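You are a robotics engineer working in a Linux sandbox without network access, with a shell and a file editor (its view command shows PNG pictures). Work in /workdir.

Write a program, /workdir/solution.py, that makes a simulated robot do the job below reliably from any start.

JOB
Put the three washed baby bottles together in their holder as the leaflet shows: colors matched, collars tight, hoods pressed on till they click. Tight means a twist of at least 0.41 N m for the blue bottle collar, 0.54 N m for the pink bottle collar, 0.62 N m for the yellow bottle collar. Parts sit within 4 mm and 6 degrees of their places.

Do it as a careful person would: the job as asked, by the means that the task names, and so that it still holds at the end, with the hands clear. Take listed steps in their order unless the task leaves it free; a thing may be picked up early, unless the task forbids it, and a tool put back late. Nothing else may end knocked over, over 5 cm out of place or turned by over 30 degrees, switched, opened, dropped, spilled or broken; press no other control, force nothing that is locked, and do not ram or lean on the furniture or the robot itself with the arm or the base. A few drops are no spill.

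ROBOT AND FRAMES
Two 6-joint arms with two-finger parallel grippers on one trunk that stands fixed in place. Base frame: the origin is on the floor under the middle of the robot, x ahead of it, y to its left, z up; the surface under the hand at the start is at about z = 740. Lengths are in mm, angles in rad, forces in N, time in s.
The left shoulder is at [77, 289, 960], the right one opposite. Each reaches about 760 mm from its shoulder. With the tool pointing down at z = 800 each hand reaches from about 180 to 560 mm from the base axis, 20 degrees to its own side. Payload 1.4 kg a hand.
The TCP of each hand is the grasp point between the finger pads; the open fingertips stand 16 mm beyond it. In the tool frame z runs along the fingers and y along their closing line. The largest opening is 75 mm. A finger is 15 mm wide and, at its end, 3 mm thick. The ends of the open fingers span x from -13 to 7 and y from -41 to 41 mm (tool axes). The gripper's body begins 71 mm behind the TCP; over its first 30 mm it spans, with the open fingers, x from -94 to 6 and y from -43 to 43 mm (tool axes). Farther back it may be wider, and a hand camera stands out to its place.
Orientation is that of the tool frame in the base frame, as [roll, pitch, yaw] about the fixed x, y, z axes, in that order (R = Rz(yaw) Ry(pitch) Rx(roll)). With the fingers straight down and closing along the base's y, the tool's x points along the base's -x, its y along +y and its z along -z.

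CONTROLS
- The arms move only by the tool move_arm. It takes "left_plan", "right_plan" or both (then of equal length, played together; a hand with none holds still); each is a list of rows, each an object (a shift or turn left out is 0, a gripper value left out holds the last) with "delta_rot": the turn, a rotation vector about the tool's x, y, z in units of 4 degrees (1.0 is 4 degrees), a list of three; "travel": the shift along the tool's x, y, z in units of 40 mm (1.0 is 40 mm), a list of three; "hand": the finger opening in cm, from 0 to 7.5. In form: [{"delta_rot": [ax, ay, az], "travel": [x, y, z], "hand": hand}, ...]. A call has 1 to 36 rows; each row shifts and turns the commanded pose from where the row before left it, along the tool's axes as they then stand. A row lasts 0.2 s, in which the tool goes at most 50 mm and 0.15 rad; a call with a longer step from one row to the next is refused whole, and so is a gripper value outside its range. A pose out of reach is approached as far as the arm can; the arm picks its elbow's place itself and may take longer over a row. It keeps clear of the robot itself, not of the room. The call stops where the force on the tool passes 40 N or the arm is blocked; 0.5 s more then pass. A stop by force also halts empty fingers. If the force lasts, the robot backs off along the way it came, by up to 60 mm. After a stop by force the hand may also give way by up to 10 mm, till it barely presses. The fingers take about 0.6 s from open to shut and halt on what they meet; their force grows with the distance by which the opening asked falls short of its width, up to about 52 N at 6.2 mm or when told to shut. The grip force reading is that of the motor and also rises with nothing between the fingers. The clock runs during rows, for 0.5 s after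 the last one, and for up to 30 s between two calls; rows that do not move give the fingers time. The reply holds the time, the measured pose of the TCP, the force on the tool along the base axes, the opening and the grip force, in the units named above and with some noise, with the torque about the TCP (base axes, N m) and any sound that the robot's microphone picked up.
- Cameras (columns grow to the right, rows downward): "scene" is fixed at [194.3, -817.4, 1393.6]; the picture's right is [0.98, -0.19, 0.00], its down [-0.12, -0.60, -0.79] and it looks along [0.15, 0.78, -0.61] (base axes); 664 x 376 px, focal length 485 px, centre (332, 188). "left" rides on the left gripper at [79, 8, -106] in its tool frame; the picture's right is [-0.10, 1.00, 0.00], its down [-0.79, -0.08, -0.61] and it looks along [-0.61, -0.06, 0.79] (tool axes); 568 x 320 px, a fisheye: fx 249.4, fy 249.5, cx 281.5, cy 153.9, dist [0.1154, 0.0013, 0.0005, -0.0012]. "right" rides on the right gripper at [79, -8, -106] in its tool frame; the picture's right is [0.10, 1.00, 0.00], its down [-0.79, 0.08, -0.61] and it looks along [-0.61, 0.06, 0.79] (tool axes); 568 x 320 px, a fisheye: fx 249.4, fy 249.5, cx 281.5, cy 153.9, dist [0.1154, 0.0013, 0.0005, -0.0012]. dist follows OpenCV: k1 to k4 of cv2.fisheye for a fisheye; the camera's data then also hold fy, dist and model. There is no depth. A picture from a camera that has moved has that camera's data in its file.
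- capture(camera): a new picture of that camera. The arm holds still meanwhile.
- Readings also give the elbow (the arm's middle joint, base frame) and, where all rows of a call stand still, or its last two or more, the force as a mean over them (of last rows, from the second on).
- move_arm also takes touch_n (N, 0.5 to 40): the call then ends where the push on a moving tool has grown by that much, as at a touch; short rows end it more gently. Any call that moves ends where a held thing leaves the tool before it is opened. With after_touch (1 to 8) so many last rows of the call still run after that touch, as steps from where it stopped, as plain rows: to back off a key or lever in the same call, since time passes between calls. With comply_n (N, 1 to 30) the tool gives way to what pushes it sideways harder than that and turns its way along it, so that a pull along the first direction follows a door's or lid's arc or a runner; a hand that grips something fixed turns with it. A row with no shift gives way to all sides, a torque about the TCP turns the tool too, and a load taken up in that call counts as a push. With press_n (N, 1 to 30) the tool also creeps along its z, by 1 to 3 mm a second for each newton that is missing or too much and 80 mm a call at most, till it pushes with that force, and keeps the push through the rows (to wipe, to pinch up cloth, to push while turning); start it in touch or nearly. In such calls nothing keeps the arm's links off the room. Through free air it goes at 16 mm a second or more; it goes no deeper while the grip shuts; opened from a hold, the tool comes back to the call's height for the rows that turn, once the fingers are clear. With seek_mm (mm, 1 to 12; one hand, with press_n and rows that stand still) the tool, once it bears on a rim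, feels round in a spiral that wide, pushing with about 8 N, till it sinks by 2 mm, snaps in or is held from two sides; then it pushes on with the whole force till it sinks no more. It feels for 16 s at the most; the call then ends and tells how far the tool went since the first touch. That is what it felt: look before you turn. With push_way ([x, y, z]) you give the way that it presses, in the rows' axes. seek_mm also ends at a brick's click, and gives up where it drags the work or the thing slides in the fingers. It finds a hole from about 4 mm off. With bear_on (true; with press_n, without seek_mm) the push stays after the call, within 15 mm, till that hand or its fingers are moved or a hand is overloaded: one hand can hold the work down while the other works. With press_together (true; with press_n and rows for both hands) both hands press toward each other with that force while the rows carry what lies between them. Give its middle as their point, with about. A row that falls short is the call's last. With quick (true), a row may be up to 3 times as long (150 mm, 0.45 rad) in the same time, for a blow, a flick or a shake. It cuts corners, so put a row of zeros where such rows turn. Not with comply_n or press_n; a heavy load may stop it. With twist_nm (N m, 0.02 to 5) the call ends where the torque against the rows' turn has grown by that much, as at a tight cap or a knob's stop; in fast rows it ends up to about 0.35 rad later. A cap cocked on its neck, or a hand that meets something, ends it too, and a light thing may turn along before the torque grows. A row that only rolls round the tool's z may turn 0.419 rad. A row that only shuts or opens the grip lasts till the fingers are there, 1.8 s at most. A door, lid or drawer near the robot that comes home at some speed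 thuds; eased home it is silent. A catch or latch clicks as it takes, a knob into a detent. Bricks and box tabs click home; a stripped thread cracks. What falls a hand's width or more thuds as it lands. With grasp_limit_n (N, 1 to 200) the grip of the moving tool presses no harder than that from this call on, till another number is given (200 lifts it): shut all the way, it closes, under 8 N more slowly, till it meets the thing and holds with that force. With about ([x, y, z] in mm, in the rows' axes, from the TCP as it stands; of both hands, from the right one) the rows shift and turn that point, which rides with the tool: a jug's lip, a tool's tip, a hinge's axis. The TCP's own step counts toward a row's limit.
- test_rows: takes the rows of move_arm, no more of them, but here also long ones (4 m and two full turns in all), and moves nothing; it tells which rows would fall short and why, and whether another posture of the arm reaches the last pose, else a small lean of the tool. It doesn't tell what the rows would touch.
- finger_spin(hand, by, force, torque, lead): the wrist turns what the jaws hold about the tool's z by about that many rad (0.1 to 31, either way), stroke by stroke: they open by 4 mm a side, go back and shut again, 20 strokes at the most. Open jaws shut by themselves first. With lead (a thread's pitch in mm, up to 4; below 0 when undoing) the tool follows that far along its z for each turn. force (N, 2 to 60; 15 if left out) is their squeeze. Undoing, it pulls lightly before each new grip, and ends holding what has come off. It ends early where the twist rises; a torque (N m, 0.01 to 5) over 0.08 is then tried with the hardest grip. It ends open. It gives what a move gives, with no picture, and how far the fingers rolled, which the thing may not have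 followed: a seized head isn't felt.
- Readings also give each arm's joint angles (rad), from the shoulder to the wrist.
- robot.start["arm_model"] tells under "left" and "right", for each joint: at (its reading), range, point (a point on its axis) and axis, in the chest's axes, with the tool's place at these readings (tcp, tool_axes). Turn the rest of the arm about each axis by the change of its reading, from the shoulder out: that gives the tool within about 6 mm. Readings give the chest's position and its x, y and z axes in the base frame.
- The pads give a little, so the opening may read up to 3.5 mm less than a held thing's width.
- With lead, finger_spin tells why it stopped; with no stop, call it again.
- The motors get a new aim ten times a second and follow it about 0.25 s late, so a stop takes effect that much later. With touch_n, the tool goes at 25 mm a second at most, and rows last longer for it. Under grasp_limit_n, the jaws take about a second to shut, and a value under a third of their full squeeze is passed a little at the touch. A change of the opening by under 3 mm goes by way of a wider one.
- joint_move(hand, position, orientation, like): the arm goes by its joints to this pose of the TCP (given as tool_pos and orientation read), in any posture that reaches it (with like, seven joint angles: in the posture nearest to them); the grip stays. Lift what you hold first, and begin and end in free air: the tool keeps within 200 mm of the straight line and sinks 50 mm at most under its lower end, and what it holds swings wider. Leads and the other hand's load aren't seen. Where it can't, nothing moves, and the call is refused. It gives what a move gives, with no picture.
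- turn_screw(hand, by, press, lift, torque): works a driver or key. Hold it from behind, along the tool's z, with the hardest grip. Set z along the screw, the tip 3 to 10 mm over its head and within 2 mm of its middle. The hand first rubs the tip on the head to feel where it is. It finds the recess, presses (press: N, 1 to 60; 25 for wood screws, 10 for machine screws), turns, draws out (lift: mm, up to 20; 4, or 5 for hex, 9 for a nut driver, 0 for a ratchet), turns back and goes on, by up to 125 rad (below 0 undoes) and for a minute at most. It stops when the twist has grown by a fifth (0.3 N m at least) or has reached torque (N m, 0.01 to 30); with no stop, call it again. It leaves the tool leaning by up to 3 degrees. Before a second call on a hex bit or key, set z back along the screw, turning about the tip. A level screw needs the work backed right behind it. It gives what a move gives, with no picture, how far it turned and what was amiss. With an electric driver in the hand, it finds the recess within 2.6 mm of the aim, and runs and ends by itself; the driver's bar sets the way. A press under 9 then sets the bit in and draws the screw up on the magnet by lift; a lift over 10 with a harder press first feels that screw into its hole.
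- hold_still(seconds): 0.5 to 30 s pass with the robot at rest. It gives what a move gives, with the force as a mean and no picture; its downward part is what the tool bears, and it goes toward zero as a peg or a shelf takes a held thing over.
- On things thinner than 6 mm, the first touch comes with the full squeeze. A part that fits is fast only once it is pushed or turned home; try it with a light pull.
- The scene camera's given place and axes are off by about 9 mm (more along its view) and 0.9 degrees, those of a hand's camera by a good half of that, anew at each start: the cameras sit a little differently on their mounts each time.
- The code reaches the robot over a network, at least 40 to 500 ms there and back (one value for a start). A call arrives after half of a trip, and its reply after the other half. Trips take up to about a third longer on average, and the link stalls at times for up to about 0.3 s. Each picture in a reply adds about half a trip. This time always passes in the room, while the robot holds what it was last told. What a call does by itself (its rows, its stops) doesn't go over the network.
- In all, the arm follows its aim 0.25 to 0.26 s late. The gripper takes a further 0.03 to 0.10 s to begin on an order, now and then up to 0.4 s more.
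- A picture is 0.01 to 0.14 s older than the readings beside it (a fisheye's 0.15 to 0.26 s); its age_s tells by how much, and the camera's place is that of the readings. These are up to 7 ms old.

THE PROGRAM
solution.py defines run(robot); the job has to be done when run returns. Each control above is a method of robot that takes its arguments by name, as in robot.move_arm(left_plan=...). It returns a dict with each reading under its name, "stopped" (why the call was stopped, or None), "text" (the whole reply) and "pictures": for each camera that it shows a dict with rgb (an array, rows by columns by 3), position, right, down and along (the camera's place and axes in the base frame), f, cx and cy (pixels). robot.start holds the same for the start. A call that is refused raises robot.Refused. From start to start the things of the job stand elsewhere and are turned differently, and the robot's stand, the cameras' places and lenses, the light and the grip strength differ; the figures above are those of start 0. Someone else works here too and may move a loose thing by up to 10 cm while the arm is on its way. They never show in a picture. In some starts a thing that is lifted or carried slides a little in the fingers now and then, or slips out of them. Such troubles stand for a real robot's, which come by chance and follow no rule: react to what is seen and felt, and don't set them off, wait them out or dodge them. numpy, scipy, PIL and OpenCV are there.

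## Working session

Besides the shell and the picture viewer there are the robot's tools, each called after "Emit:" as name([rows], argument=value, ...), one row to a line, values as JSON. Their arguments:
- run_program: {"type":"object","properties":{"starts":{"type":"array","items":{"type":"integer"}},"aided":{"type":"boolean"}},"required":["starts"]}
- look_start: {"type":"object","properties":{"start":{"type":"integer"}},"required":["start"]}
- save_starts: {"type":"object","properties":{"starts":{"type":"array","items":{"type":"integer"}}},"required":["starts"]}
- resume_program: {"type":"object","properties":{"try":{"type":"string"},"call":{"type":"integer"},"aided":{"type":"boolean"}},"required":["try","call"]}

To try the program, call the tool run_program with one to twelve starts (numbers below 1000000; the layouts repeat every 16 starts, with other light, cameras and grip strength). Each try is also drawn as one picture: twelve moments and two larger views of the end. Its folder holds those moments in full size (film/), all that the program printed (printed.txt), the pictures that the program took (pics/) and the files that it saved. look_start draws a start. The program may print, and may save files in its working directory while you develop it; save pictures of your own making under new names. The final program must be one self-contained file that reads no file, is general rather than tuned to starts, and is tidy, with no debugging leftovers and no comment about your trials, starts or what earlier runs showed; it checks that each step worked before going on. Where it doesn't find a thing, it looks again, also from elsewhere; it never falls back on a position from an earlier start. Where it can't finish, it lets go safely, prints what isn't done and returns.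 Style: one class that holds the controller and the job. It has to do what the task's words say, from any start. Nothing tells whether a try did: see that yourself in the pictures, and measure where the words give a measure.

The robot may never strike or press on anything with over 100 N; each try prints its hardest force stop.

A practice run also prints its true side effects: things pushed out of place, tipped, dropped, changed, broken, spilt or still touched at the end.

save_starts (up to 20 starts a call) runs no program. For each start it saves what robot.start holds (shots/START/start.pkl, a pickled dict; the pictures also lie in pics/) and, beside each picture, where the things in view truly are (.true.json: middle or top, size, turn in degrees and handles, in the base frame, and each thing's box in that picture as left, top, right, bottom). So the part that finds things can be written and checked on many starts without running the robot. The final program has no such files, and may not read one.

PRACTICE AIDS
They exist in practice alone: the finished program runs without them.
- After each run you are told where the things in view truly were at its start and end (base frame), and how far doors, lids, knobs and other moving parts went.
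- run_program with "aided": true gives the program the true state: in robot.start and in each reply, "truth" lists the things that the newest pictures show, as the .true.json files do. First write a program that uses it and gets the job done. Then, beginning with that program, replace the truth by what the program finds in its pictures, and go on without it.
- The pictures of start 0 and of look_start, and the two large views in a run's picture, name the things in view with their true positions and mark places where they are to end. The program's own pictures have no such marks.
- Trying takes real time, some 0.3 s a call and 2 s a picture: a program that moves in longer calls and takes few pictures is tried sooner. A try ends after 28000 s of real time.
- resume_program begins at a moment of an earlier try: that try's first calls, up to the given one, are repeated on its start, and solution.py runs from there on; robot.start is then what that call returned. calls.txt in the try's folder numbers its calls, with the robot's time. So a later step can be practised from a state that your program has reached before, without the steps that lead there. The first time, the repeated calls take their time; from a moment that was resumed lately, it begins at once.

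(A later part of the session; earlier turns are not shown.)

```bash
cd /workdir; sed -n 560,1120p src/main.py
```

```text
    @staticmethod
    def inside(view, pixels, border=4):
        return np.all((pixels > border) & (pixels < np.array(view.image.shape[1::-1]) - 1 - border), -1)

    @staticmethod
    def behind_planes(planes, eye, points):
        """Which points a convex body hides from eye, all in the body's frame."""
        rate = (points - eye) @ planes[:, :3].T
        crossing = (planes[:, 3] - planes[:, :3] @ eye) / np.where(rate == 0, 1e-9, rate)
        return np.where(rate < 0, crossing, 0).max(1, initial=0) < np.where(rate >= 0, crossing, 1).min(1, initial=1)

    def behind_hands(self, view, eye, points, margin=1.5):
        """Which points the fingers or the body of a hand hide from eye."""
        hidden = np.zeros(len(points), bool)
        for hand, posture in view.postures.items():
            to_tool = inv(self.true_tool(posture)[0])
            finger = FINGER_PLANES + np.outer(FINGER_PLANES[:, 1], [0, 0, 0, view.openings[hand] / 2])
            for planes in (finger, finger * [1, -1, 1, 1], BODY_PLANES):
                planes = planes + np.outer(planes[:, 1] ** 2 != 1, [0, 0, 0, margin])
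                hidden |= self.behind_planes(planes, apply(to_tool, eye), apply(to_tool, points))
        return hidden

    def behind_rack(self, eye, points):
        if not self.rack:
            return np.zeros(len(points), bool)
        size, to_rack = np.array(BLOCKS["rack"]) - 2, inv(self.pose(self.rack))
        planes = np.c_[np.vstack([np.eye(3), -np.eye(3)]), np.r_[size, size]]
        return self.behind_planes(planes, apply(to_rack, eye), apply(to_rack, points))

    # ---------------------------------------------------------------- calibration

    @staticmethod
    def survey_pose(arm, x, y, z, heading, tilt, lean):
        return hand_pose([x, -arm.side * y, z], -arm.side * heading, tilt) @ frame(rot(arm.side * lean * EX), 0)

    def survey(self):
        """Pictures of the work place from all sides, each hand on its own half."""
        views = []
        for station in SURVEY:
            with suppress(Mishap):
                self.move_hands({hand: [self.survey_pose(arm, *station)] for hand, arm in self.arms.items()})
            views += [self.look(arm) for arm in self.arms.values()]
        return views

    def features(self, view):
        grey = np.uint8(255 * cv2.cvtColor(view.image, cv2.COLOR_RGB2GRAY))
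        keys, marks = cv2.SIFT_create(1200, 3, 0.015, enable_precise_upscale=True).detectAndCompute(grey, None)
        rays, camera = self.rays(view, np.array([key.pt for key in keys])), self.camera(view)
        free = ~self.behind_hands(view, camera[:3, 3], apply(camera, 500 * rays), margin=8)
        return rays[free], np.sqrt(marks / marks.sum(1, keepdims=True))[free]

    def calibrate(self, views):
        """Finds the arms' errors for which the rays to features seen in two pictures meet."""
        features, pairs = [self.features(view) for view in views], []
        for i, j in combinations(range(len(views)), 2):
            unlike = 1 - features[i][1] @ features[j][1].T
            best = unlike.argmin(1)
            first, second = np.partition(unlike, 1, 1)[:, :2].T
            good = (first < 0.55 * second) & (unlike.argmin(0)[best] == np.arange(len(best)))
            if good.sum() >= 12:
                pairs.append((i, j, features[i][0][good], features[j][0][best[good]]))
        prior_mean, prior = self.mean.copy(), inv(self.cov)
        for scale in np.r_[np.geomspace(0.06, 0.002, 14), [0.002] * 6]:
            cameras, slopes = zip(*(self.true_camera(view.posture) for view in views))
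            weight, pull = np.zeros((6 * len(views),) * 2), np.zeros(6 * len(views))
            for i, j, u, v in pairs:
                u, v = u @ cameras[i][:3, :3].T, v @ cameras[j][:3, :3].T
                span = cameras[j][:3, 3] - cameras[i][:3, 3]
                normal, by_u, by_v = np.cross(u, v), np.cross(v, span), np.cross(span, u)
                size = np.sqrt((by_u ** 2 + by_v ** 2).sum(1))[:, None]
                miss = normal @ span / size[:, 0]
                by_span = normal / size - np.outer(miss, span) / (span @ span)
                slope = np.hstack([-by_span, np.cross(u, by_u) / size, by_span, np.cross(v, by_v) / size])
                trust = slope.T / (scale * (1 + (miss / scale) ** 2)) ** 2 / (1 + len(miss) / 150)
                index = np.r_[6 * i:6 * i + 6, 6 * j:6 * j + 6]
                weight[np.ix_(index, index)] += trust @ slope
                pull[index] -= trust @ miss
            slopes = np.vstack(slopes)
            self.cov = inv(prior + slopes.T @ weight @ slopes)
            self.mean = self.mean + self.cov @ (slopes.T @ pull + prior @ (prior_mean - self.mean))

    # ---------------------------------------------------------------- parts

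    @staticmethod
    def make_shape(kind):
        table = np.array(PROFILES[kind], float)
        corners = table[:, :2]
        sides = np.roll(corners, -1, 0) - corners
        normals = unit(sides[:, ::-1] * [1, -1])
        solid = np.zeros((480, 160), np.uint8)
        cv2.fillPoly(solid, [np.int32((corners + [0, 1]) * 64)], 1, shift=4)
        hull = np.array([(radius * np.cos(angle), radius * np.sin(angle), height)
                         for radius, height in corners for angle in np.arange(12) * np.pi / 6])
        return SimpleNamespace(
            corners=corners, sides=sides, normals=normals, lined=table[:, 2] > 0, solid=solid.astype(bool), hull=hull,
            convex=(np.roll(normals, 1, 0) * sides).sum(1) < 0, radius=corners[:, 0].max(), height=corners[:, 1].max())

    def add_part(self, kind, colour, pose, spread, parent=None):
        """A part whose pose is given in its parent's frame: another part, an arm's tool, or the table's."""
        part = Thing(kind=kind, colour=colour, shape=self.shapes.get(kind), parent=parent, local=pose,
                     unknowns=self.add_unknowns(np.zeros(6), spread), place=None, seated=False, tried=Counter(),
                     turned=0.0, tight=False, clicked=False, slot=0.0)
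        (self.parts if part.shape else self.stands).append(part)
        return part

    def locate(self, thing, view=None):
        """The pose of a part or a tool, and how its shift and turn depend on the unknowns."""
        if thing is None:
            return np.eye(4), np.zeros((6, len(self.mean)))
        if hasattr(thing, "mount"):
            return self.true_tool(view.postures[thing.name] if view else self.posture(thing))
        base, slope = self.locate(thing.parent, view)
        pose = base @ displaced(thing.local, self.mean[thing.unknowns])
        slope = carry(pose[:3, 3] - base[:3, 3]) @ slope
        slope[:, thing.unknowns] += both(base[:3, :3])
        return pose, slope

    def pose(self, thing, view=None):
        return self.locate(thing, view)[0]

    def attach(self, part, parent):
        """Lets the part ride with another parent from where it is now."""
        (pose, slope), (base, base_slope) = self.locate(part), self.locate(parent)
        slope = both(base[:3, :3].T) @ (slope - carry(pose[:3, 3] - base[:3, 3]) @ base_slope)
        shared = slope @ self.cov
        shared[:, part.unknowns] = shared @ slope.T
        self.cov[part.unknowns], self.cov[:, part.unknowns] = shared, shared.T
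        self.mean[part.unknowns] = 0
        part.parent, part.local = parent, inv(base) @ pose

    def loosen(self, part, spread):
        """Allows for a shift and turn of the part, along its parent's axes, that nothing has measured."""
        self.cov[part.unknowns, part.unknowns] += np.square(spread)

    def put(self, part, parent, pose, spread):
        """Forgets what was known of the part's pose."""
        part.parent, part.local = parent, pose
        self.forget(part.unknowns, spread)

    def local(self, part):
        return displaced(part.local, self.mean[part.unknowns])

    def pin(self, part, foot, axis, spread):
        """Learns that the part has this foot and axis in its parent's frame."""
        slope, now = np.zeros((6, len(self.mean))), self.local(part)
        slope[:, part.unknowns] = np.eye(6)
        self.learn(slope, np.r_[foot - now[:3, 3], leaning(now[:3, 2], axis)], np.diag(np.square(spread)))

    def chain_of(self, part):
        """The part and the things on the table that carry it."""
        return [part] + (self.chain_of(part.parent) if hasattr(part.parent, "kind") else [])

    def disturb(self, part, size):
        """Allows for the part, and what carries it, having been pushed by about size."""
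        for each in self.chain_of(part):
            if each.parent is None:
                self.loosen(each, size * np.array([1, 1, 0, 0, 0, 0 if each.shape else 0.008]))
            elif hasattr(each.parent, "mount"):
                self.loosen(each, size * np.array([1, 0, 1, 0, 0.02, 0]))
            elif each.kind != "cup":
                self.loosen(each, min(size, 1) * np.array([0.4, 0.4, 0.2, 0.004, 0.004, 0]))

    # ---------------------------------------------------------------- outlines

    @staticmethod
    def behind_solid(shape, eye, points):
        """Which points a round solid hides from eye, all in the solid's frame."""
        ways = unit(eye - points)
        nearest = ((EZ * shape.height / 2 - points) * ways).sum(1)
        size = np.hypot(shape.radius, shape.height / 2)
        along = np.maximum(nearest - size, 0)[:, None] + np.r_[0.7:8:0.7, 8:2 * size:2]
        probes = points[:, None] + ways[:, None] * along[..., None]
        rows = np.clip(probes[..., 2] * 4 + 4.5, 0, 479).astype(int)
        return shape.solid[rows, np.minimum(np.hypot(probes[..., 0], probes[..., 1]) * 4 + 0.5, 159).astype(int)].any(1)

    def outline(self, shape, eye, spacing):
        """Points of the edges that a round solid shows to eye, and their directions, in its own frame."""
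        (radii, heights), (outward, upward) = shape.corners.T, shape.normals.T
        distance, rise = np.hypot(eye[0], eye[1]), upward * (eye[2] - heights) - outward * radii
        counts = (2 * np.pi * radii / spacing).astype(int)
        corner = np.repeat(np.arange(len(counts)), counts)
        around = np.concatenate([(np.arange(count) + 0.5) * 2 * np.pi / max(count, 1) for count in counts])
        ahead, before = (outward[k] * distance * np.cos(around) + rise[k] > 0 for k in (corner, corner - 1))
        shown = (ahead ^ before) & shape.convex[corner] | ahead & before & shape.lined[corner]
        corner, around = corner[shown], around[shown]
        rows = [np.c_[shape.corners[corner], around, np.zeros((len(corner), 2)),
                      unit(shape.normals[corner] + shape.normals[corner - 1])]]
        for k in np.nonzero(outward * distance > abs(rise))[0]:
            cosine = -rise[k] / (outward[k] * distance)
            count = int(norm(shape.sides[k]) / spacing * np.sqrt(1 - cosine ** 2) + 0.7)
            rows += [np.r_[shape.corners[k] + shape.sides[k] * (i + 0.5) / count, way * np.arccos(cosine),
                           unit(shape.sides[k]), shape.normals[k]][None] for i in range(count) for way in (1, -1)]
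        rows = np.vstack(rows)
        around = rows[:, 2] + np.arctan2(eye[1], eye[0])
        spokes = np.c_[np.cos(around), np.sin(around), 0 * around]
        points, ways, normals = (spokes * rows[:, [k]] + EZ * rows[:, [k + 1]] for k in (0, 3, 5))
        ways += np.cross(EZ, spokes) * (norm(ways, axis=1, keepdims=True) == 0)
        seen = ~self.behind_solid(shape, eye, points + 0.35 * normals)
        return points[seen], ways[seen]

    def in_sight(self, view, camera, points, ignore=()):
        """Which points lie in the picture with no hand and no other part before them."""
        eye = camera[:3, 3]
        seen = self.inside(view, self.project(view, camera, points))
        seen &= ~(self.behind_hands(view, eye, points) | self.behind_rack(eye, points))
        middle = points.mean(0)
        size = norm(points - middle, axis=1).max()
        for part in self.parts:
            if seen.any() and part not in ignore:
                pose = self.pose(part, view)
                centre = apply(pose, EZ * part.shape.height / 2) - eye
                nearest = np.clip(centre @ (middle - eye) / norm(middle - eye) ** 2, 0, 1) * (middle - eye)
                if norm(centre - nearest) < size + np.hypot(part.shape.radius, part.shape.height / 2):
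                    to_part = inv(pose)
                    seen &= ~self.behind_solid(part.shape, apply(to_part, eye), apply(to_part, points))
        return seen

    def expected_edges(self, view, shape, pose, ignore):
        """The outline in the picture: pixels, their normals, and how they move with the part's shift and turn."""
        camera = self.camera(view)
        eye = apply(inv(pose), camera[:3, 3])
        pixel = norm(eye - EZ * shape.height / 2) / view.focal[0]
        if not self.inside(view, self.project(view, camera, apply(pose, EZ * shape.height / 2)), -shape.height / pixel):
            return None
        points, ways = self.outline(shape, eye, max(2.0, 2.5 * pixel))
        points, ways = apply(pose, points), ways @ pose[:3, :3].T
        seen = self.in_sight(view, camera, points, ignore)
        if seen.sum() < 10:
            return None
        points, pixels = points[seen], self.project(view, camera, points[seen])
        by_shift = np.stack([self.project(view, camera, points + 0.1 * axis) - pixels for axis in np.eye(3)], -1) * 10
        normals = unit(np.einsum("nij,nj->ni", by_shift, ways[seen]))[:, ::-1] * [1, -1]
        across = np.einsum("ni,nij->nj", normals, by_shift)
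        return SimpleNamespace(view=view, pixels=pixels, normals=normals, by_shift=by_shift, pixel=pixel,
                               slope=np.c_[across, np.cross(points - pose[:3, 3], across)], share=seen.mean())

    def find_edges(self, edges, reach):
        """Notes how far off, along each normal, the picture has an edge, and how clear it is."""
        steps = np.arange(-reach - 2, reach + 2.1, 0.5)
        lines = edges.pixels[:, None] + edges.normals[:, None] * steps[:, None]
        sideways = (edges.normals[:, ::-1] * [1, -1])[:, None]
        colours = sum(self.sample(edges.view.image, lines + k * sideways) for k in (-1, 0, 1)) / 3
        change = norm(gaussian_filter1d(colours, 1.2, axis=1, order=1) @ OPPONENTS, axis=2)
        change /= np.sqrt(colours.mean((1, 2)) + 0.02)[:, None]
        peaks = np.zeros_like(change)
        peaks[:, 4:-4] = change[:, 4:-4] * (change[:, 4:-4] >= np.maximum(change[:, 3:-5], change[:, 5:-3]))
        best = np.clip((np.sqrt(peaks) * np.exp(-0.5 * (steps / reach) ** 2)).argmax(1), 1, len(steps) - 2)
        low, top, high = (change[np.arange(len(best)), best + k] for k in (-1, 0, 1))
        edges.offsets = steps[best] + 0.25 * (low - high) / np.minimum(low - 2 * top + high, -1e-6)
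        edges.clarity = np.minimum(peaks[np.arange(len(best)), best] / 0.02, 1)

    def agreement(self, edges, shifts):
        """For each shift of the part, how many outline points lie on an edge of their direction."""
< truncated lines 254-308 >
....fit([view], part.shape, pose, cov + np.diag(np.square(slack)), [part])
            if other and other.match > max(0.75 * usual, found.match + 0.25 * usual):
                found = other
        if found.match > 0.55 * usual:
            edges = found.outlines[0]
            root = np.linalg.cholesky(edges.slope.T * edges.trust @ edges.slope + 1e-6 * np.eye(6)).T
            blur = np.diag(np.square([0.1 + 0.15 * edges.pixel] * 3 + [0.01] * 3))
            blur[:3, :3] += np.outer(ray, ray) * (0.005 + 0.2 * edges.pixel / part.shape.radius) ** 2
            centred = root @ carry(-pose[:3, 2] * part.shape.height / 2)
            surprise = np.linalg.solve(root.T, edges.slope.T @ (edges.trust * edges.offsets))
            noise = np.eye(6) + centred @ blur @ centred.T
            if surprise @ inv(root @ cov @ root.T + noise) @ surprise > 20:
                size, jitter = max(1, norm(found.twist[:3])), view.posture.jitter
                self.disturb(part, size)
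                self.cov[jitter, jitter] += np.square(min(size, 3) / 600 * np.array([1, 1, 1, 2, 2, 0]))
            self.learn(root @ slope, surprise, noise)
        return found.match / usual

    def carrier(self, part):
        """The arm that carries the part, or None."""
        return self.chain_of(part)[-1].parent

    # ---------------------------------------------------------------- finding things

    def unmasked(self, view):
        """A picture that is 1 where no hand is in the way."""
        if not hasattr(view, "mask"):
            height, width = view.image.shape[:2]
            pixels = np.stack(np.meshgrid(np.arange(2, width, 4), np.arange(2, height, 4)), -1)
            camera = self.camera(view)
            points = apply(camera, 300 * self.rays(view, pixels.reshape(-1, 2)))
            free = ~self.behind_hands(view, camera[:3, 3], points, margin=4).reshape(pixels.shape[:2])
            view.mask = cv2.resize(np.float32(free), (width, height))
            view.mask[[0, -1]] = view.mask[:, [0, -1]] = 0
        return view.mask

    def depth(self, view):
        """A picture of how far off the known parts are."""
        known = [part for part in self.parts if self.holder not in self.chain_of(part) or self.holder.seated]
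        if getattr(view, "known", None) != known:
            view.known, view.depth = known, np.full(view.image.shape[:2], 1e4, np.float32)
            camera = self.camera(view)
            hulls = [apply(self.pose(part, view), part.shape.hull) - camera[:3, 3] for part in known]
            for distance, hull in sorted(((norm(hull.mean(0)), hull) for hull in hulls), key=lambda each: -each[0]):
                if (hull @ camera[:3, 2]).min() > 0:
                    pixels = self.project(view, camera, hull + camera[:3, 3])
                    cv2.fillConvexPoly(view.depth, cv2.convexHull(np.int32(pixels.round())), distance)
        return view.depth

    def freely_seen(self, view, camera, points):
        """The pixels of a grid of points, and from 0 to 1 how free of hands and known parts the sight of each is."""
        pixels = self.project(view, camera, points)
        hidden = self.sample(self.depth(view), pixels) + 35 < norm(points - camera[:3, 3], axis=-1)
        return pixels, self.sample(self.unmasked(view), pixels) * np.where(hidden, 0.05, 1)

    def balance(self, views):
        """Notes each camera's colour cast, taking the brightest things that it saw for white."""
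        for arm in self.arms.values():
            pixels = np.vstack([view.image[::3, ::3].reshape(-1, 3) for view in views if view.posture.arm is arm])
            pixels = pixels[pixels.max(1) < 0.97]
            bright = pixels[pixels.min(1) > np.percentile(pixels.min(1), 92)]
            arm.white = np.median(bright / bright.mean(1, keepdims=True), 0)

    @staticmethod
    def likeness(view, kind, colour):
        """From 0 to 1, how much each pixel has the part's colour; glare shifts and pales a colour."""
        hue, saturation, value = cv2.split(cv2.cvtColor(view.image / view.posture.arm.white, cv2.COLOR_RGB2HSV))
        glare = 1 + np.clip(20 * view.image.max(2) - 18.5, 0, 1.5)
        off = ((hue - HUES[colour][0] + 180) % 360 - 180) / HUES[colour][1] / glare
        least, usual = SATURATION[kind]
        return (np.exp(-np.square(off * off)) * np.clip((saturation * glare - least) / (usual - least), 0, 1)
                * np.clip(value / 0.08 - 0.75, 0, 1))

    @staticmethod
    def floor_grid(area, step):
        x, y = np.meshgrid(*(np.arange(low, high, step) for low, high in area.T), indexing="ij")
        return np.dstack([x, y, np.full_like(x, TABLE)])

    @staticmethod
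    def peaks(score, count, apart):
        """Indices of the highest local peaks of a map."""
        tops = np.argwhere(score >= cv2.dilate(np.float32(score), np.ones((apart, apart), np.uint8)) - 1e-7)
        return [tuple(top) for top in tops[np.argsort(-score[tuple(tops.T)])[:count]]]

    def colour_votes(self, views, kind, colour, feet):
        """For a grid of places of an upright part, the share of the pictures that show its colours there."""
        votes, voters = np.zeros((2, len(SPOTS[kind]), *feet.shape[:2]))
        for view in views:
            camera = self.camera(view)
            toward = camera[:3, 3] - feet
            level, nearness = unit(toward * [1, 1, 0]), np.minimum(1, (350 / norm(toward, axis=2)) ** 2)
            like = self.likeness(view, kind, colour)
            for k, (radius, height, coloured) in enumerate(SPOTS[kind]):
                pixels, free = self.freely_seen(view, camera, feet + radius * level + height * EZ)
                votes[k] += free * nearness * abs(1 - coloured - self.sample(like, pixels))
                voters[k] += free * nearness
        shares = votes / (voters + 0.3)
        coloured = np.array(SPOTS[kind])[:, 2] > 0
        return np.float32(shares[coloured].mean(0) * np.minimum(1, 2 * shares[~coloured].min(0, initial=1)))

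    def best_views(self, views, point, count=5):
        def merit(view):
            camera = self.camera(view)
            free = self.freely_seen(view, camera, point + 15 * np.array([np.eye(3), -np.eye(3)]))[1]
            return free.mean() ** 2 / norm(point - camera[:3, 3])
        return sorted(views, key=merit, reverse=True)[:count]

    def crowded(self, kind, pose):
        """Whether a known part already fills this place."""
        shape = self.shapes[kind]
        middle = apply(pose, EZ * shape.height / 2)
        return any(norm((apply(self.pose(part), EZ * part.shape.height / 2) - middle)[:2])
                   < 0.7 * (shape.radius + part.shape.radius)
                   for part in self.parts if not self.carrier(part))

    def search(self, views, kind, colour, area):
        """Fits of upright parts of this kind and colour in the pictures, each with a merit of up to about 1."""
        feet = self.floor_grid(area, 4.0) + STAND.get(kind, 0) * EZ
        votes = self.colour_votes(views, kind, colour, feet)
        score = cv2.GaussianBlur(votes, (0, 0), 1.5) - cv2.GaussianBlur(votes, (0, 0), 8)
        found, tried = [], 0
        for top in self.peaks(score, 20, 13):
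            pose = frame(np.eye(3), feet[top])
            if score[top] < 0.08 or tried > 2 + 2 * self.wanted[kind, colour] or self.crowded(kind, pose):
                continue
            tried += 1
            spread = [6, 6, 1.5 if self.parts else 5, 0.003, 0.003, 0.003]
            fit = self.fit(self.best_views(views, apply(pose, EZ * SPOTS[kind][0][1])), self.shapes[kind], pose,
                           np.diag(np.square(spread)))
            if fit:
                fit.kind, fit.colour = kind, colour
                fit.votes = self.colour_votes(views, kind, colour, fit.pose[None, None, :3, 3])[0, 0]
                fit.merit = fit.match / USUAL_MATCH[kind] * min(1, fit.votes / 0.45) ** 0.5
                found.append(fit)
        return found

    def rim_votes(self, views, feet):
        """For a grid of places 2 mm apart, how clearly the pictures show a cup's rim round each."""
        rims = feet + (self.shapes["cup"].height - 1) * EZ
        grain, voters = np.zeros((*rims.shape[:2], 2)), np.full(rims.shape[:2], 0.5)
        for view in views:
            camera = self.camera(view)
            pixels = self.project(view, camera, rims)
            weight = self.sample(self.unmasked(view), pixels) * np.minimum(
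                1, (300 / norm(rims - camera[:3, 3], axis=2)) ** 3)
            grain += weight[..., None] * self.grain(self.sample(view.image, pixels))
            voters += weight
        across, down = np.meshgrid(*[np.arange(-36, 37, 2.0)] * 2)
        ring = (abs(np.hypot(across, down) - 29) < 3) * (across + 1j * down) ** 2 / (across ** 2 + down ** 2 + 1e-9)
        return sum(cv2.filter2D(np.float32(grain[..., k] / voters), -1, part / abs(ring).sum())
                   for k, part in enumerate((ring.real, ring.imag)))

    def search_holder(self, views, area):
        """The pose of the holder, found as three cups or their bottles in a row, its x to the left; or None."""
        feet, rest = self.floor_grid(area, 2.0), HEIGHTS["bottle"][2]
        rims, maps, marks = self.rim_votes(views, feet), [], []
        for colour, way in zip(COLOURS, (1, 0, -1)):
            filled = self.cups and self.on(self.cups[colour], "bottle")
            maps.append(cv2.GaussianBlur(self.colour_votes(views, "bottle", colour, feet + rest * EZ), (0, 0), 3) / 2
                        if filled else rims)
            marks.append(("bottle" if filled else "cup", np.array([way * CUP_PITCH, 0, rest if filled else 0])))
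        headings = np.arange(0, np.pi, 0.025)
        rows = np.array([sum(
            cv2.warpAffine(votes, np.c_[np.eye(2), -foot[0] / 2 * np.array([np.sin(heading), np.cos(heading)])],
                           votes.shape[::-1]) for votes, (_, foot) in zip(maps, marks)) for heading in headings])
        top = self.peaks(rows.max(0), 1, 3)[0]
        pose = frame(rot(headings[rows[:, top[0], top[1]].argmax()] * EZ), feet[top])
        fits = [self.fit(self.best_views(views, apply(pose, foot + 30 * EZ)), self.shapes[kind],
                         pose @ frame(np.eye(3), foot), np.diag(np.square([4, 4, 1, 0.003, 0.003, 0.003])),
                         self.riders(self.holder) if self.holder else ()) for kind, foot in marks]
        return pose if np.median([fit.match if fit else 0 for fit in fits]) > 0.4 else None

    def adopt(self, fit):
        """Takes a part that a search has found into the filter."""
        pose = frame(np.eye(3), [*fit.pose[:2, 3], TABLE + STAND.get(fit.kind, 0)])
        spread = [3, 3, 0.3, 0.002, 0.002, 0.002]
        stack = next((each for each in self.lost if (each[0].kind, each[0].colour) == (fit.kind, fit.colour)), None)
        if stack:
            self.lost.remove(stack)
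            self.parts += stack
            self.put(stack[0], None, pose, spread)
        part = stack[0] if stack else self.add_part(fit.kind, fit.colour, pose, spread)
        self.wanted -= Counter([(fit.kind, fit.colour)])
        for edges in fit.outlines:
            self.sight(edges.view, part)

    def pick_out(self, views, area, least, colours=HUES):
        """Adopts the best fits of the parts still wanted; one far from the other parts counts for less."""
        fits = [fit for kind, colour in self.wanted if colour in colours
                for fit in self.search(views, kind, colour, area)]
        for fit in fits:
            away = min((norm((self.pose(part) - fit.pose)[:2, 3]) for part in self.parts), default=0)
            fit.merit -= np.interp(away, [130, 230], [0, 0.2])
        for fit in sorted(fits, key=lambda fit: -fit.merit):
            if fit.merit > least and self.wanted[fit.kind, fit.colour] and not self.crowded(fit.kind, fit.pose):
                self.adopt(fit)

    def adopt_holder(self, views, area):
        """Searches for the holder, unless its place is known, and takes it into the filter."""
        pose = None if self.holder and self.holder.seated else self.search_holder(views, area)
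        if pose is None:
            return
        spread = [4, 4, 0.3, 0.002, 0.002, 0.04]
        if self.holder:
            self.put(self.holder, None, pose, spread)
        else:
            self.holder = self.add_part("holder", None, pose, spread)
            self.cups = {colour: self.add_part("cup", colour, frame(np.eye(3), way * CUP_PITCH * EX),
                                               [0.05] * 3 + [1e-4] * 3, self.holder)
                         for colour, way in zip(COLOURS, (1, 0, -1))}
        self.holder.seated = True
        for cup in self.cups.values():
            self.confirm(views, self.on(cup, "bottle") or cup)

    def adopt_rack(self):
        """The rack stands under the vents that were found at its height."""
        vents = [part for part in self.parts if part.kind == "vent" and part.parent is None]
        if not vents or self.wanted["vent", "green"]:
            return
        feet = np.array([self.pose(vent)[:2, 3] for vent in vents])
        along = self.pose(self.rack)[:2, 0] if self.rack else np.array([1.0, 0])
        if len(vents) > 1:
            line = np.linalg.svd(feet - feet.mean(0))[2][0]
            along = line * np.copysign(1, line @ along)
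        middle = feet.mean(0) - along * np.mean([vent.slot for vent in vents])
        pose, spread = frame(rot(np.arctan2(along[1], along[0]) * EZ), [*middle, TABLE]), [0.01] * 3 + [1e-4] * 3
        self.rack = self.rack or self.add_part("rack", None, pose, spread)
        self.put(self.rack, None, pose, spread)
        for vent in vents:
            self.attach(vent, self.rack)
            vent.slot = vent.local[0, 3]

    def confirm(self, views, part):
        """Learns from the best pictures of a part; False if they show that it is not there."""
        middle = apply(self.pose(part), EZ * part.shape.height / 2)
        matches = [self.sight(view, part) for view in self.best_views(views, middle)]
        return np.median([match for match in matches if match is not None] or [1]) > 0.55

    def identify(self, views, area=WORK_AREA, least=0.7):
        """Adopts what the pictures show of the things that are wanted, the surest first."""
        self.pick_out(views, area, 0.85, ("blue", "pink", "green"))
        for merit in sorted({0.85, 0.7, least}, reverse=True):
            self.pick_out(views, area, merit)
        self.adopt_holder(views, area)
        self.adopt_rack()

    # ---------------------------------------------------------------- planning

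    def riders(self, thing):
        """The thing and all parts that it carries."""
        return [thing] + [rider for part in self.parts if part.parent is thing for rider in self.riders(part)]

    def obstacles(self, ignore=()):
        """Rounded blocks on the table, as rows of x, y, heading, half length, half width, rounding and top."""
```

```bash
cd /workdir; sed -n 1120,1500p src/main.py
```

```text
        """Rounded blocks on the table, as rows of x, y, heading, half length, half width, rounding and top."""
        carried = [part for arm in self.arms.values() for part in self.riders(arm)]
        rows = []
        for part in self.parts + self.stands:
            pose = self.pose(part)
            if part in ignore or part in carried:
                continue
            if part.shape:
                half = pose[:3, 2] * part.shape.height / 2
                middle, sideways = pose[:3, 3] + half, norm(pose[:2, 2])
                rows.append([*middle[:2], np.arctan2(half[1], half[0]), norm(half[:2]), 0, part.shape.radius,
                             middle[2] + abs(half[2]) + part.shape.radius * sideways])
            else:
                length, width, height = BLOCKS[part.kind]
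                rows.append([*pose[:2, 3], np.arctan2(pose[1, 0], pose[0, 0]), length, width, 0, TABLE + height])
        return np.array(rows + self.surroundings + ROBOT_STAND)

    def note_surroundings(self):
        """The free table lies among the parts; the neighbours' work stands on either side of them."""
        feet = np.float32([self.pose(part)[:2, 3] for part in self.parts])
        self.ground = cv2.convexHull(feet)
        self.surroundings = [[500, y, 0, 500, 300, 0, 830] for y in (feet[:, 1].max() + 380, feet[:, 1].min() - 380)]

    def balls(self, arm, opening, load=True):
        """Balls, in the tool's frame, that fill the hand, and what it carries."""
        finger = FINGER_BALLS + [0, opening / 2, 0, 0]
        balls = [finger, finger * [1, -1, 1, 1], BODY_BALLS]
        for part in self.riders(arm)[1:] if load else ():
            rim = [(part.shape.radius * np.cos(angle), part.shape.radius * np.sin(angle), height)
                   for angle in np.arange(8) * np.pi / 4 for height in (0, part.shape.height)]
            balls.append(np.c_[apply(inv(self.tool(arm)) @ self.pose(part), rim), np.zeros(len(rim))])
        return np.vstack(balls)

    @staticmethod
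    def gaps(pose, balls, obstacles):
        """For each ball and obstacle, the room between them sideways and upward."""
        points = apply(pose, balls[:, :3])
        x, y, heading, length, width, rounding, top = obstacles.T
        local = ((points[:, 0] + 1j * points[:, 1])[:, None] - x - 1j * y) * np.exp(-1j * heading)
        aside = np.hypot(np.maximum(abs(local.real) - length, 0), np.maximum(abs(local.imag) - width, 0))
        return aside - rounding - balls[:, 3:], points[:, 2:] - top - balls[:, 3:]

    @staticmethod
    def grasp_pose(grasp, foot, heading, tilt):
        lowest, depth = GRASPS[grasp][:2]
        pose = hand_pose(foot + EZ * (lowest + (14.5 - depth) * np.cos(tilt) + 4 * np.sin(tilt)), heading, tilt)
        return shifted(pose, -depth * pose[:3, 2])

    @staticmethod
    def bearing(arm, point):
        return np.arctan2(point[1] - arm.points[0, 1], point[0] - arm.points[0, 0])

    def ease(self, arm, pose, balls, obstacles, rise):
        """Up to 1, how well the hand fits at pose and rise above it; below 0 it collides or cannot reach."""
        leeway = min(self.leeway(arm, pose), self.leeway(arm, raised(pose, rise)))
        if leeway < 0:
            return leeway - 1
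        aside, above = self.gaps(pose, balls, obstacles)
        over_table = apply(pose, BODY_BALLS[-1, :3])[2] - BODY_BALLS[-1, 3] - TABLE
        return min(1, leeway / 0.1, np.maximum(aside - 1, 2.5 * above).min() / 18, (over_table + 7) / 18)

    def obstacles_to_come(self, ignore):
        """The obstacles as they will be with the bottles in the holder."""
        bottles = [[*self.pose(cup)[:2, 3], 0, 0, 0, 26, TABLE + 120] for cup in self.cups.values()]
        return np.vstack([self.obstacles(ignore), bottles])

    def approaches(self, grasp, foot, rise, obstacles, rock=0.0):
        """For each hand and tilt, headings from which a part at foot might be held, and the ease of each."""
        def ease(heading):
            pose = self.grasp_pose(grasp, foot, heading, tilt)
            poses = [pose] + [turned(pose, -rock * pose[:3, 1], foot)] * (rock > 0)
            return min(self.ease(arm, each, balls, obstacles, rise) for each in poses)

        table = {}
        for (hand, arm), tilt in product(self.arms.items(), TILTS):
            balls, headings = self.balls(arm, GRASPS[grasp][2], load=False), self.bearing(arm, foot) + SWINGS
            table[Way(hand, tilt, grasp)] = headings, np.array([ease(heading) for heading in headings])
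        return table

    def best_approaches(self, *where):
        return {way: (ease[best], headings[best])
                for way, (headings, ease) in self.approaches(*where).items()
                for best in [(ease - 0.12 * abs(SWINGS)).argmax()]}

    def ways_at(self, kind, *where):
        """The ways to take up or put down a part. Where the hand cannot get low, a nipple is held by its teat."""
        by_teat = self.best_approaches("teat", *where) if kind == "nipple" else {}
        return self.best_approaches(kind, *where) | {
            way: (min(ease, ease / 2), heading) for way, (ease, heading) in by_teat.items()}

    def handle_of(self, part):
        """A bottle with its collar screwed on is held by the collar."""
        collar = self.on(part, "collar")
        return collar if collar and collar.turned else part

    def handle_height(self, part):
        return 0 if self.handle_of(part) is part else HEIGHTS["collar"][3]

    def ways_from(self, part, obstacles=None):
        """For each way, the ease and heading for taking a part; a way that was tried counts for less."""
        handle = self.handle_of(part)
        ways = self.ways_at(handle.kind, self.pose(handle)[:3, 3], self.rise_over(handle),
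                            self.obstacles(self.stack_of(part)) if obstacles is None else obstacles)
        return {way: (ease - 0.15 * handle.tried[way], heading) for way, (ease, heading) in ways.items()}

    def ways_to(self, part, place):
        clear, _, rest, _ = HEIGHTS[part.kind]
        foot = apply(self.pose(place), (rest + self.handle_height(part)) * EZ)
        return self.best_approaches(self.handle_of(part).kind, foot, clear - rest + 15,
                                    self.obstacles(self.stack_of(place)), WAYS_IN[part.kind][0][2])

    def rise_over(self, part):
        """How far a hand must rise from gripping the part to be clear of its stack."""
        top = max(self.pose(each)[2, 3] + each.shape.height for each in self.stack_of(part))
        return top - self.pose(part)[2, 3] - GRASPS[part.kind][0] + 16

    def stack_of(self, part):
        """The parts that stand or lie on one axis with this one."""
        while getattr(part.parent, "shape", None):
            part = part.parent
        return self.riders(part)

    @staticmethod
    def route(sources, targets):
        """The best way for both ends of a move."""
        def merit(way):
            eases = sources[way][0], targets[way][0]
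            return min(eases) + 0.1 * sum(eases) - 0.3 * abs(way.tilt - 0.5)
        way = max((way for way in sources if way in targets), key=merit)
        return SimpleNamespace(way=way, take=sources[way][1], give=targets[way][1], merit=merit(way),
                               ease=min(sources[way][0], targets[way][0]))

    def within_reach(self, arm, pose):
        inward = unit((arm.points[0] - pose[:3, 3]) * [1, 1, 0])
        way = np.sign(norm((arm.points[0] - pose[:3, 3])[:2]) - 270)
        tries = (shifted(pose, way * inward * distance) for distance in range(0, 200, 4))
        return next((each for each in tries if self.leeway(arm, each) > 0.025), pose)

    def lifted(self, pose, balls, obstacles):
        """The pose raised until the balls are clear of all that stands below and close beside them."""
        aside, above = self.gaps(pose, balls, obstacles)
        return raised(pose, (14 - above[aside < 14]).max(initial=0))

    def way_over(self, arm, goal, opening):
        """Poses that lead the hand and its load up, round the arm's base over all things, and down to goal."""
        start, pivot = self.tool(arm), arm.points[0]
        obstacles, balls = self.obstacles(), self.balls(arm, opening)
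        swing = self.bearing(arm, goal[:3, 3]) - self.bearing(arm, start[:3, 3])
        end, span = turned(goal, -swing * EZ, pivot), norm((goal - start)[:2, 3])
        count = int(max(span / 28, (norm(rotvec(end[:3, :3] @ start[:3, :3].T)) + abs(swing)) / 0.1)) + 2
        path = [self.lifted(turned(blend(start, end, share), swing * share * EZ, pivot), balls, obstacles)
                for share in np.linspace(0, 1, count)]
        ends = [self.within_reach(arm, path[0]), self.within_reach(arm, path[-1])]
        if span > 60:
            path = [raised(pose, max(0, CRUISE - (apply(pose, balls[:, :3])[:, 2] - balls[:, 3]).min()))
                    for pose in path]
        heights = np.array([self.lifted(self.within_reach(arm, pose), balls, obstacles)[2, 3] for pose in path])
        heights = np.minimum(np.maximum.accumulate(heights), np.maximum.accumulate(heights[::-1])[::-1])
        path = [self.within_reach(arm, raised(pose, height - pose[2, 3])) for pose, height in zip(path, heights)]
        return [ends[0], *path, ends[1], goal]

    # ---------------------------------------------------------------- handling

    def travel(self, arm, goal, opening=None):
        """Moves the hand over everything to goal."""
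        if arm.calls > 12:
            self.start_afresh(arm)
        arm.parked, arm.opening = False, opening or arm.opening
        width = max(opening or 0, self.read(arm, "gripper_width"))
        self.move(arm, *self.way_over(arm, goal, width), opening=opening)

    def park(self, arm):
        if not arm.parked:
            self.travel(arm, hand_pose(np.array(PARKING) * [1, arm.side, 1], 0.3 * arm.side, 0.3))
            arm.parked = True

    def load(self, arm):
        return next((part for part in self.parts if part.parent is arm), None)

    def near(self, point, distance=110):
        return [part for part in self.parts if norm((self.pose(part)[:3, 3] - point)[:2]) < distance]

    def inspect(self, arm, needed, others=(), unsteady=2):
        """Takes a picture and learns from the parts in it; those needed must be where they are expected."""
        if arm.gripped and not self.holds(arm):
            raise Mishap(f"the {arm.gripped.kind} slipped from the fingers")
        view = self.look(arm, unsteady)
        for part in dict.fromkeys(each for each in others if each not in needed):
            self.sight(view, part)
        for part in needed:
            match = self.sight(view, part)
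            if match is not None and match < 0.55:
                self.doubt = part
                raise Mishap(f"the {part.colour} {part.kind} is not where it was")

    def holds(self, arm):
        return self.read(arm, "gripper_width") > GRASPS[arm.way.grasp][3] - 4

    def close_on(self, arm, part):
        """Shuts the fingers on a part; if they catch its brim, once more a little higher."""
        width, usual = self.grip(arm, 0), GRASPS[arm.way.grasp][3]
        if width > usual + 3.5:
            self.move(arm, raised(self.tool(arm), 3.5), step=6, opening=arm.opening)
            self.disturb(part, 1)
            width = self.grip(arm, 0)
        if abs(width - usual) > 3.5:
            self.disturb(part, 3)
            self.doubt = part
            raise Mishap(f"the fingers closed to {width:.0f} mm on the {part.kind}")
        arm.gripped = part

    def take_over(self, arm, part):
        """Notes that the hand carries the part, centred between its fingers."""
        self.disturb(part, 0.7)
        self.attach(part, arm)
        part.seated = False
        self.loosen(part, [1.2, 2, 1.2, 0.02, 0.02, 0.02])
        self.pin(part, part.local[:3, 3] * [1, 0, 1], unit(part.local[:3, 2] * [1, 0, 1]),
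                 [99, 0.4, 99, 0.004, 9, 0.004])

    def reach_for(self, part, way, heading, deeper=0.0):
        """Brings the open fingers round a standing part; gives the arm."""
        def goal(rise=0.0):
            return raised(self.grasp_pose(way.grasp, self.pose(part)[:3, 3], heading, way.tilt), rise - deeper)

        arm = self.arms[way.hand]
        self.park(self.arms[OTHER[arm.name]])
        part.tried[way] += 1
        rise, arm.way = self.rise_over(part) + deeper, way
        self.travel(arm, goal(rise), GRASPS[way.grasp][2])
        self.inspect(arm, [part], self.near(self.pose(part)[:3, 3]))
        self.move(arm, goal(rise - 10), goal(), step=12)
        self.inspect(arm, [part])
        self.settle(arm, goal())
        return arm

    def fetch(self, part, place, route):
        """Picks up a part that is meant for place."""
        if route.ease < OUT_OF_REACH:
            raise Unfinished(f"no hand can bring the {part.colour} {part.kind} to its place")
        self.pick_up(self.reach_for(self.handle_of(part), route.way, route.take), part, place)

    def pick_up(self, arm, part, place):
        rise = 20 + (0 if part.parent is None else 50 if part.kind == "vent" else 25)
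        self.close_on(arm, self.handle_of(part))
        self.take_over(arm, part)
        part.place = place
        self.inspect(arm, [part], unsteady=4)
        self.move(arm, self.within_reach(arm, raised(self.tool(arm), rise)), step=12)

    def holding_at(self, arm, target, heading):
        """The hand's pose at which the part that it carries has the target's foot and axis."""
        held, pose = inv(self.tool(arm)) @ self.pose(self.load(arm)), hand_pose(0, heading, arm.way.tilt)
        axes = rot(leaning(pose[:3, :3] @ held[:3, 2], target[:3, 2])) @ pose[:3, :3]
        return frame(axes, target[:3, 3] - axes @ held[:3, 3])

    def height_in(self, part, place):
        return apply(inv(self.pose(place)), self.pose(part)[:3, 3])[2]

    def insert(self, arm, part, place, heading):
        """Lowers a carried part into or onto its place until it rests there; the hand keeps hold of it."""
        def goal(ahead, height, tilt, aside=(0, 0)):
            pose, axes = self.pose(place), rot(heading * EZ)
            foot = apply(pose, height * EZ) + axes @ [ahead + aside[0], aside[1], 0]
            return self.holding_at(arm, frame(rot(-tilt * axes[:, 1]) @ pose[:3, :3], foot), heading)

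        def check(*needed, unsteady=2):
            self.inspect(arm, needed, self.near(self.pose(place)[:3, 3]) + self.riders(part), unsteady)

        (clear, most, _, _), (hover, *way_in) = HEIGHTS[part.kind], WAYS_IN[part.kind]
        self.travel(arm, goal(0, clear + 16, 0))
        check(part, place)
        descent = [goal(-1, height, 0) for height in (clear + 6, hover[1] + 6) if hover[1] < clear]
        for aside in ((0, 0), (0, 0), (-1.5, 0), (0, 1.5), (0, -1.5), (1.5, 0)):
            self.move(arm, *descent, goal(*hover, aside), step=10, turn=0.08)
            check(part)
            self.move(arm, goal(*hover, aside), *(goal(*step, aside) for step in way_in), 3, 0, step=5, turn=0.08)
            self.disturb(place, 0.4)
            self.disturb(part, 0.3)
            if self.height_in(part, place) < most + 1:
                check(part, unsteady=4)
                if self.height_in(part, place) < most:
                    return
            self.disturb(place, 1)
            self.disturb(part, 1.2)
            descent = [goal(0, hover[1], 0)]
        raise Mishap(f"the {part.colour} {part.kind} does not go in")

    def press_home(self, arm, hood):
        clicks = self.clicks
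        for force in (20, 30):
            self.move(arm, force, 0)
            hood.clicked = self.clicks > clicks
            if hood.clicked:
                return

    def withdraw(self, arm, part):
        """Lifts the open hand off a stack and looks at the part that it has left there."""
        top = max(self.pose(each)[2, 3] + each.shape.height for each in self.stack_of(part))
        self.move(arm, self.within_reach(arm, raised(self.tool(arm), top + 25 - self.tool(arm)[2, 3])), step=15)
        self.inspect(arm, [part], self.stack_of(part))

    def is_in(self, part):
        """Whether a part has gone into or onto its place; vent and nipple have play until the collar is on."""
        local, play = self.local(part), 5.5 if part.kind in ("vent", "nipple") else 3.5
        return norm(local[:2, 3]) < play and local[2, 3] < HEIGHTS[part.kind][1] and norm(local[:2, 2]) < 0.09

    def sits_right(self, part):
        return self.is_in(part) and (part.kind != "hood" or part.clicked or self.local(part)[2, 3] < 108.6)

    def leave_in(self, arm, part, place):
        """Lets go of a part that rests in its place, a hood after pressing it home."""
        clicks = self.clicks
        if part.kind == "hood":
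            self.press_home(arm, part)
        self.let_go(arm)
        height = HEIGHTS[part.kind][3 if part.clicked else 2]
        self.attach(part, place)
        self.loosen(part, [0.7, 0.7, 1.5, 0.02, 0.02, 0])
        self.disturb(place, 1.5 if part.kind == "hood" else 0.4)
        self.pin(part, height * EZ, EZ, [0.5 if part.kind == "bottle" else 1.5] * 2 + [1.5, 0.02, 0.02, 9])
        self.withdraw(arm, part)
        part.clicked = part.kind == "hood" and (part.clicked or self.clicks > clicks)
        part.seated = self.sits_right(part)
        if not part.seated:
            self.doubt = part
            raise Mishap(f"the {part.colour} {part.kind} does not sit right")
        part.tried.clear()
        if part.kind != "collar":
            self.pin(part, HEIGHTS[part.kind][3] * EZ, EZ, [99, 99, 0.3, 0.008, 0.008, 9])

    def press_again(self, hood, route):
        arm = self.reach_for(hood, route.way, route.take)
        self.close_on(arm, hood)
        self.leave_in(arm, hood, hood.parent)

    def free_spot(self, part, sources, targets):
        """The route to a free place among the parts from which the part is easily taken on to targets."""
        grid, obstacles = self.floor_grid(WORK_AREA, 15.0).reshape(-1, 3), self.obstacles_to_come(self.riders(part))
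        grid = grid[[cv2.pointPolygonTest(self.ground, tuple(point[:2]), False) > 0 for point in grid]]
        room = self.gaps(np.eye(4), np.c_[grid, 0 * grid[:, 0]], obstacles)[0].min(1)
        handle, routes = self.handle_of(part), []
        while room.max() > part.shape.radius + 15 and len(routes) < 8:
            spot = grid[(np.minimum(room, 70) - 0.02 * norm(grid - TWIST_PLACE, axis=1)).argmax()]
            ways = self.ways_at(handle.kind, spot + self.handle_height(part) * EZ, 45, obstacles)
            route, onward = self.route(sources, ways), self.route(ways, targets)
            route.spot, route.merit, route.ease = spot, min(route.merit, onward.merit), min(route.ease, onward.ease)
            routes.append(route)
            room = np.where(norm(grid - spot, axis=1) < 60, 0, room)
        if not routes:
            raise Unfinished(f"there is no free place for the {part.colour} {part.kind}")
        return max(routes, key=lambda route: route.merit)

    def set_down(self, arm, part, targets):
        """Stands a carried part on the table."""
        route = self.free_spot(part, {arm.way: (1, None)}, targets)
        spot = route.spot
        self.travel(arm, self.holding_at(arm, frame(np.eye(3), spot + 25 * EZ), route.give))
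        self.inspect(arm, [part], self.near(spot, 160))
        self.move(arm, self.holding_at(arm, frame(np.eye(3), spot), route.give), 3, 0, step=6)
        self.let_go(arm)
        part.tried.clear()
        self.put(part, None, frame(np.eye(3), [*self.pose(part)[:2, 3], TABLE]), [2, 2, 0.3, 0.002, 0.002, 0.002])
        self.withdraw(arm, part)

    def deliver(self, arm):
        """Takes the carried part to its place, or to the table if its turn has not come or this hand cannot."""
        part = self.load(arm)
        targets = self.ways_to(part, part.place)
        ease, heading = targets.get(arm.way, (OUT_OF_REACH, None))
        if part.kind == "vent" or ease > 0 and (part.kind == "bottle") == (part.place.kind == "cup"):
            self.insert(arm, part, part.place, heading)
            self.leave_in(arm, part, part.place)
        else:
            self.set_down(arm, part, targets)

    # ---------------------------------------------------------------- collars

    def stroke_plan(self, collar):
        """The way and the falling run of headings for the longest stroke round a collar on its bottle."""
        options = []
```

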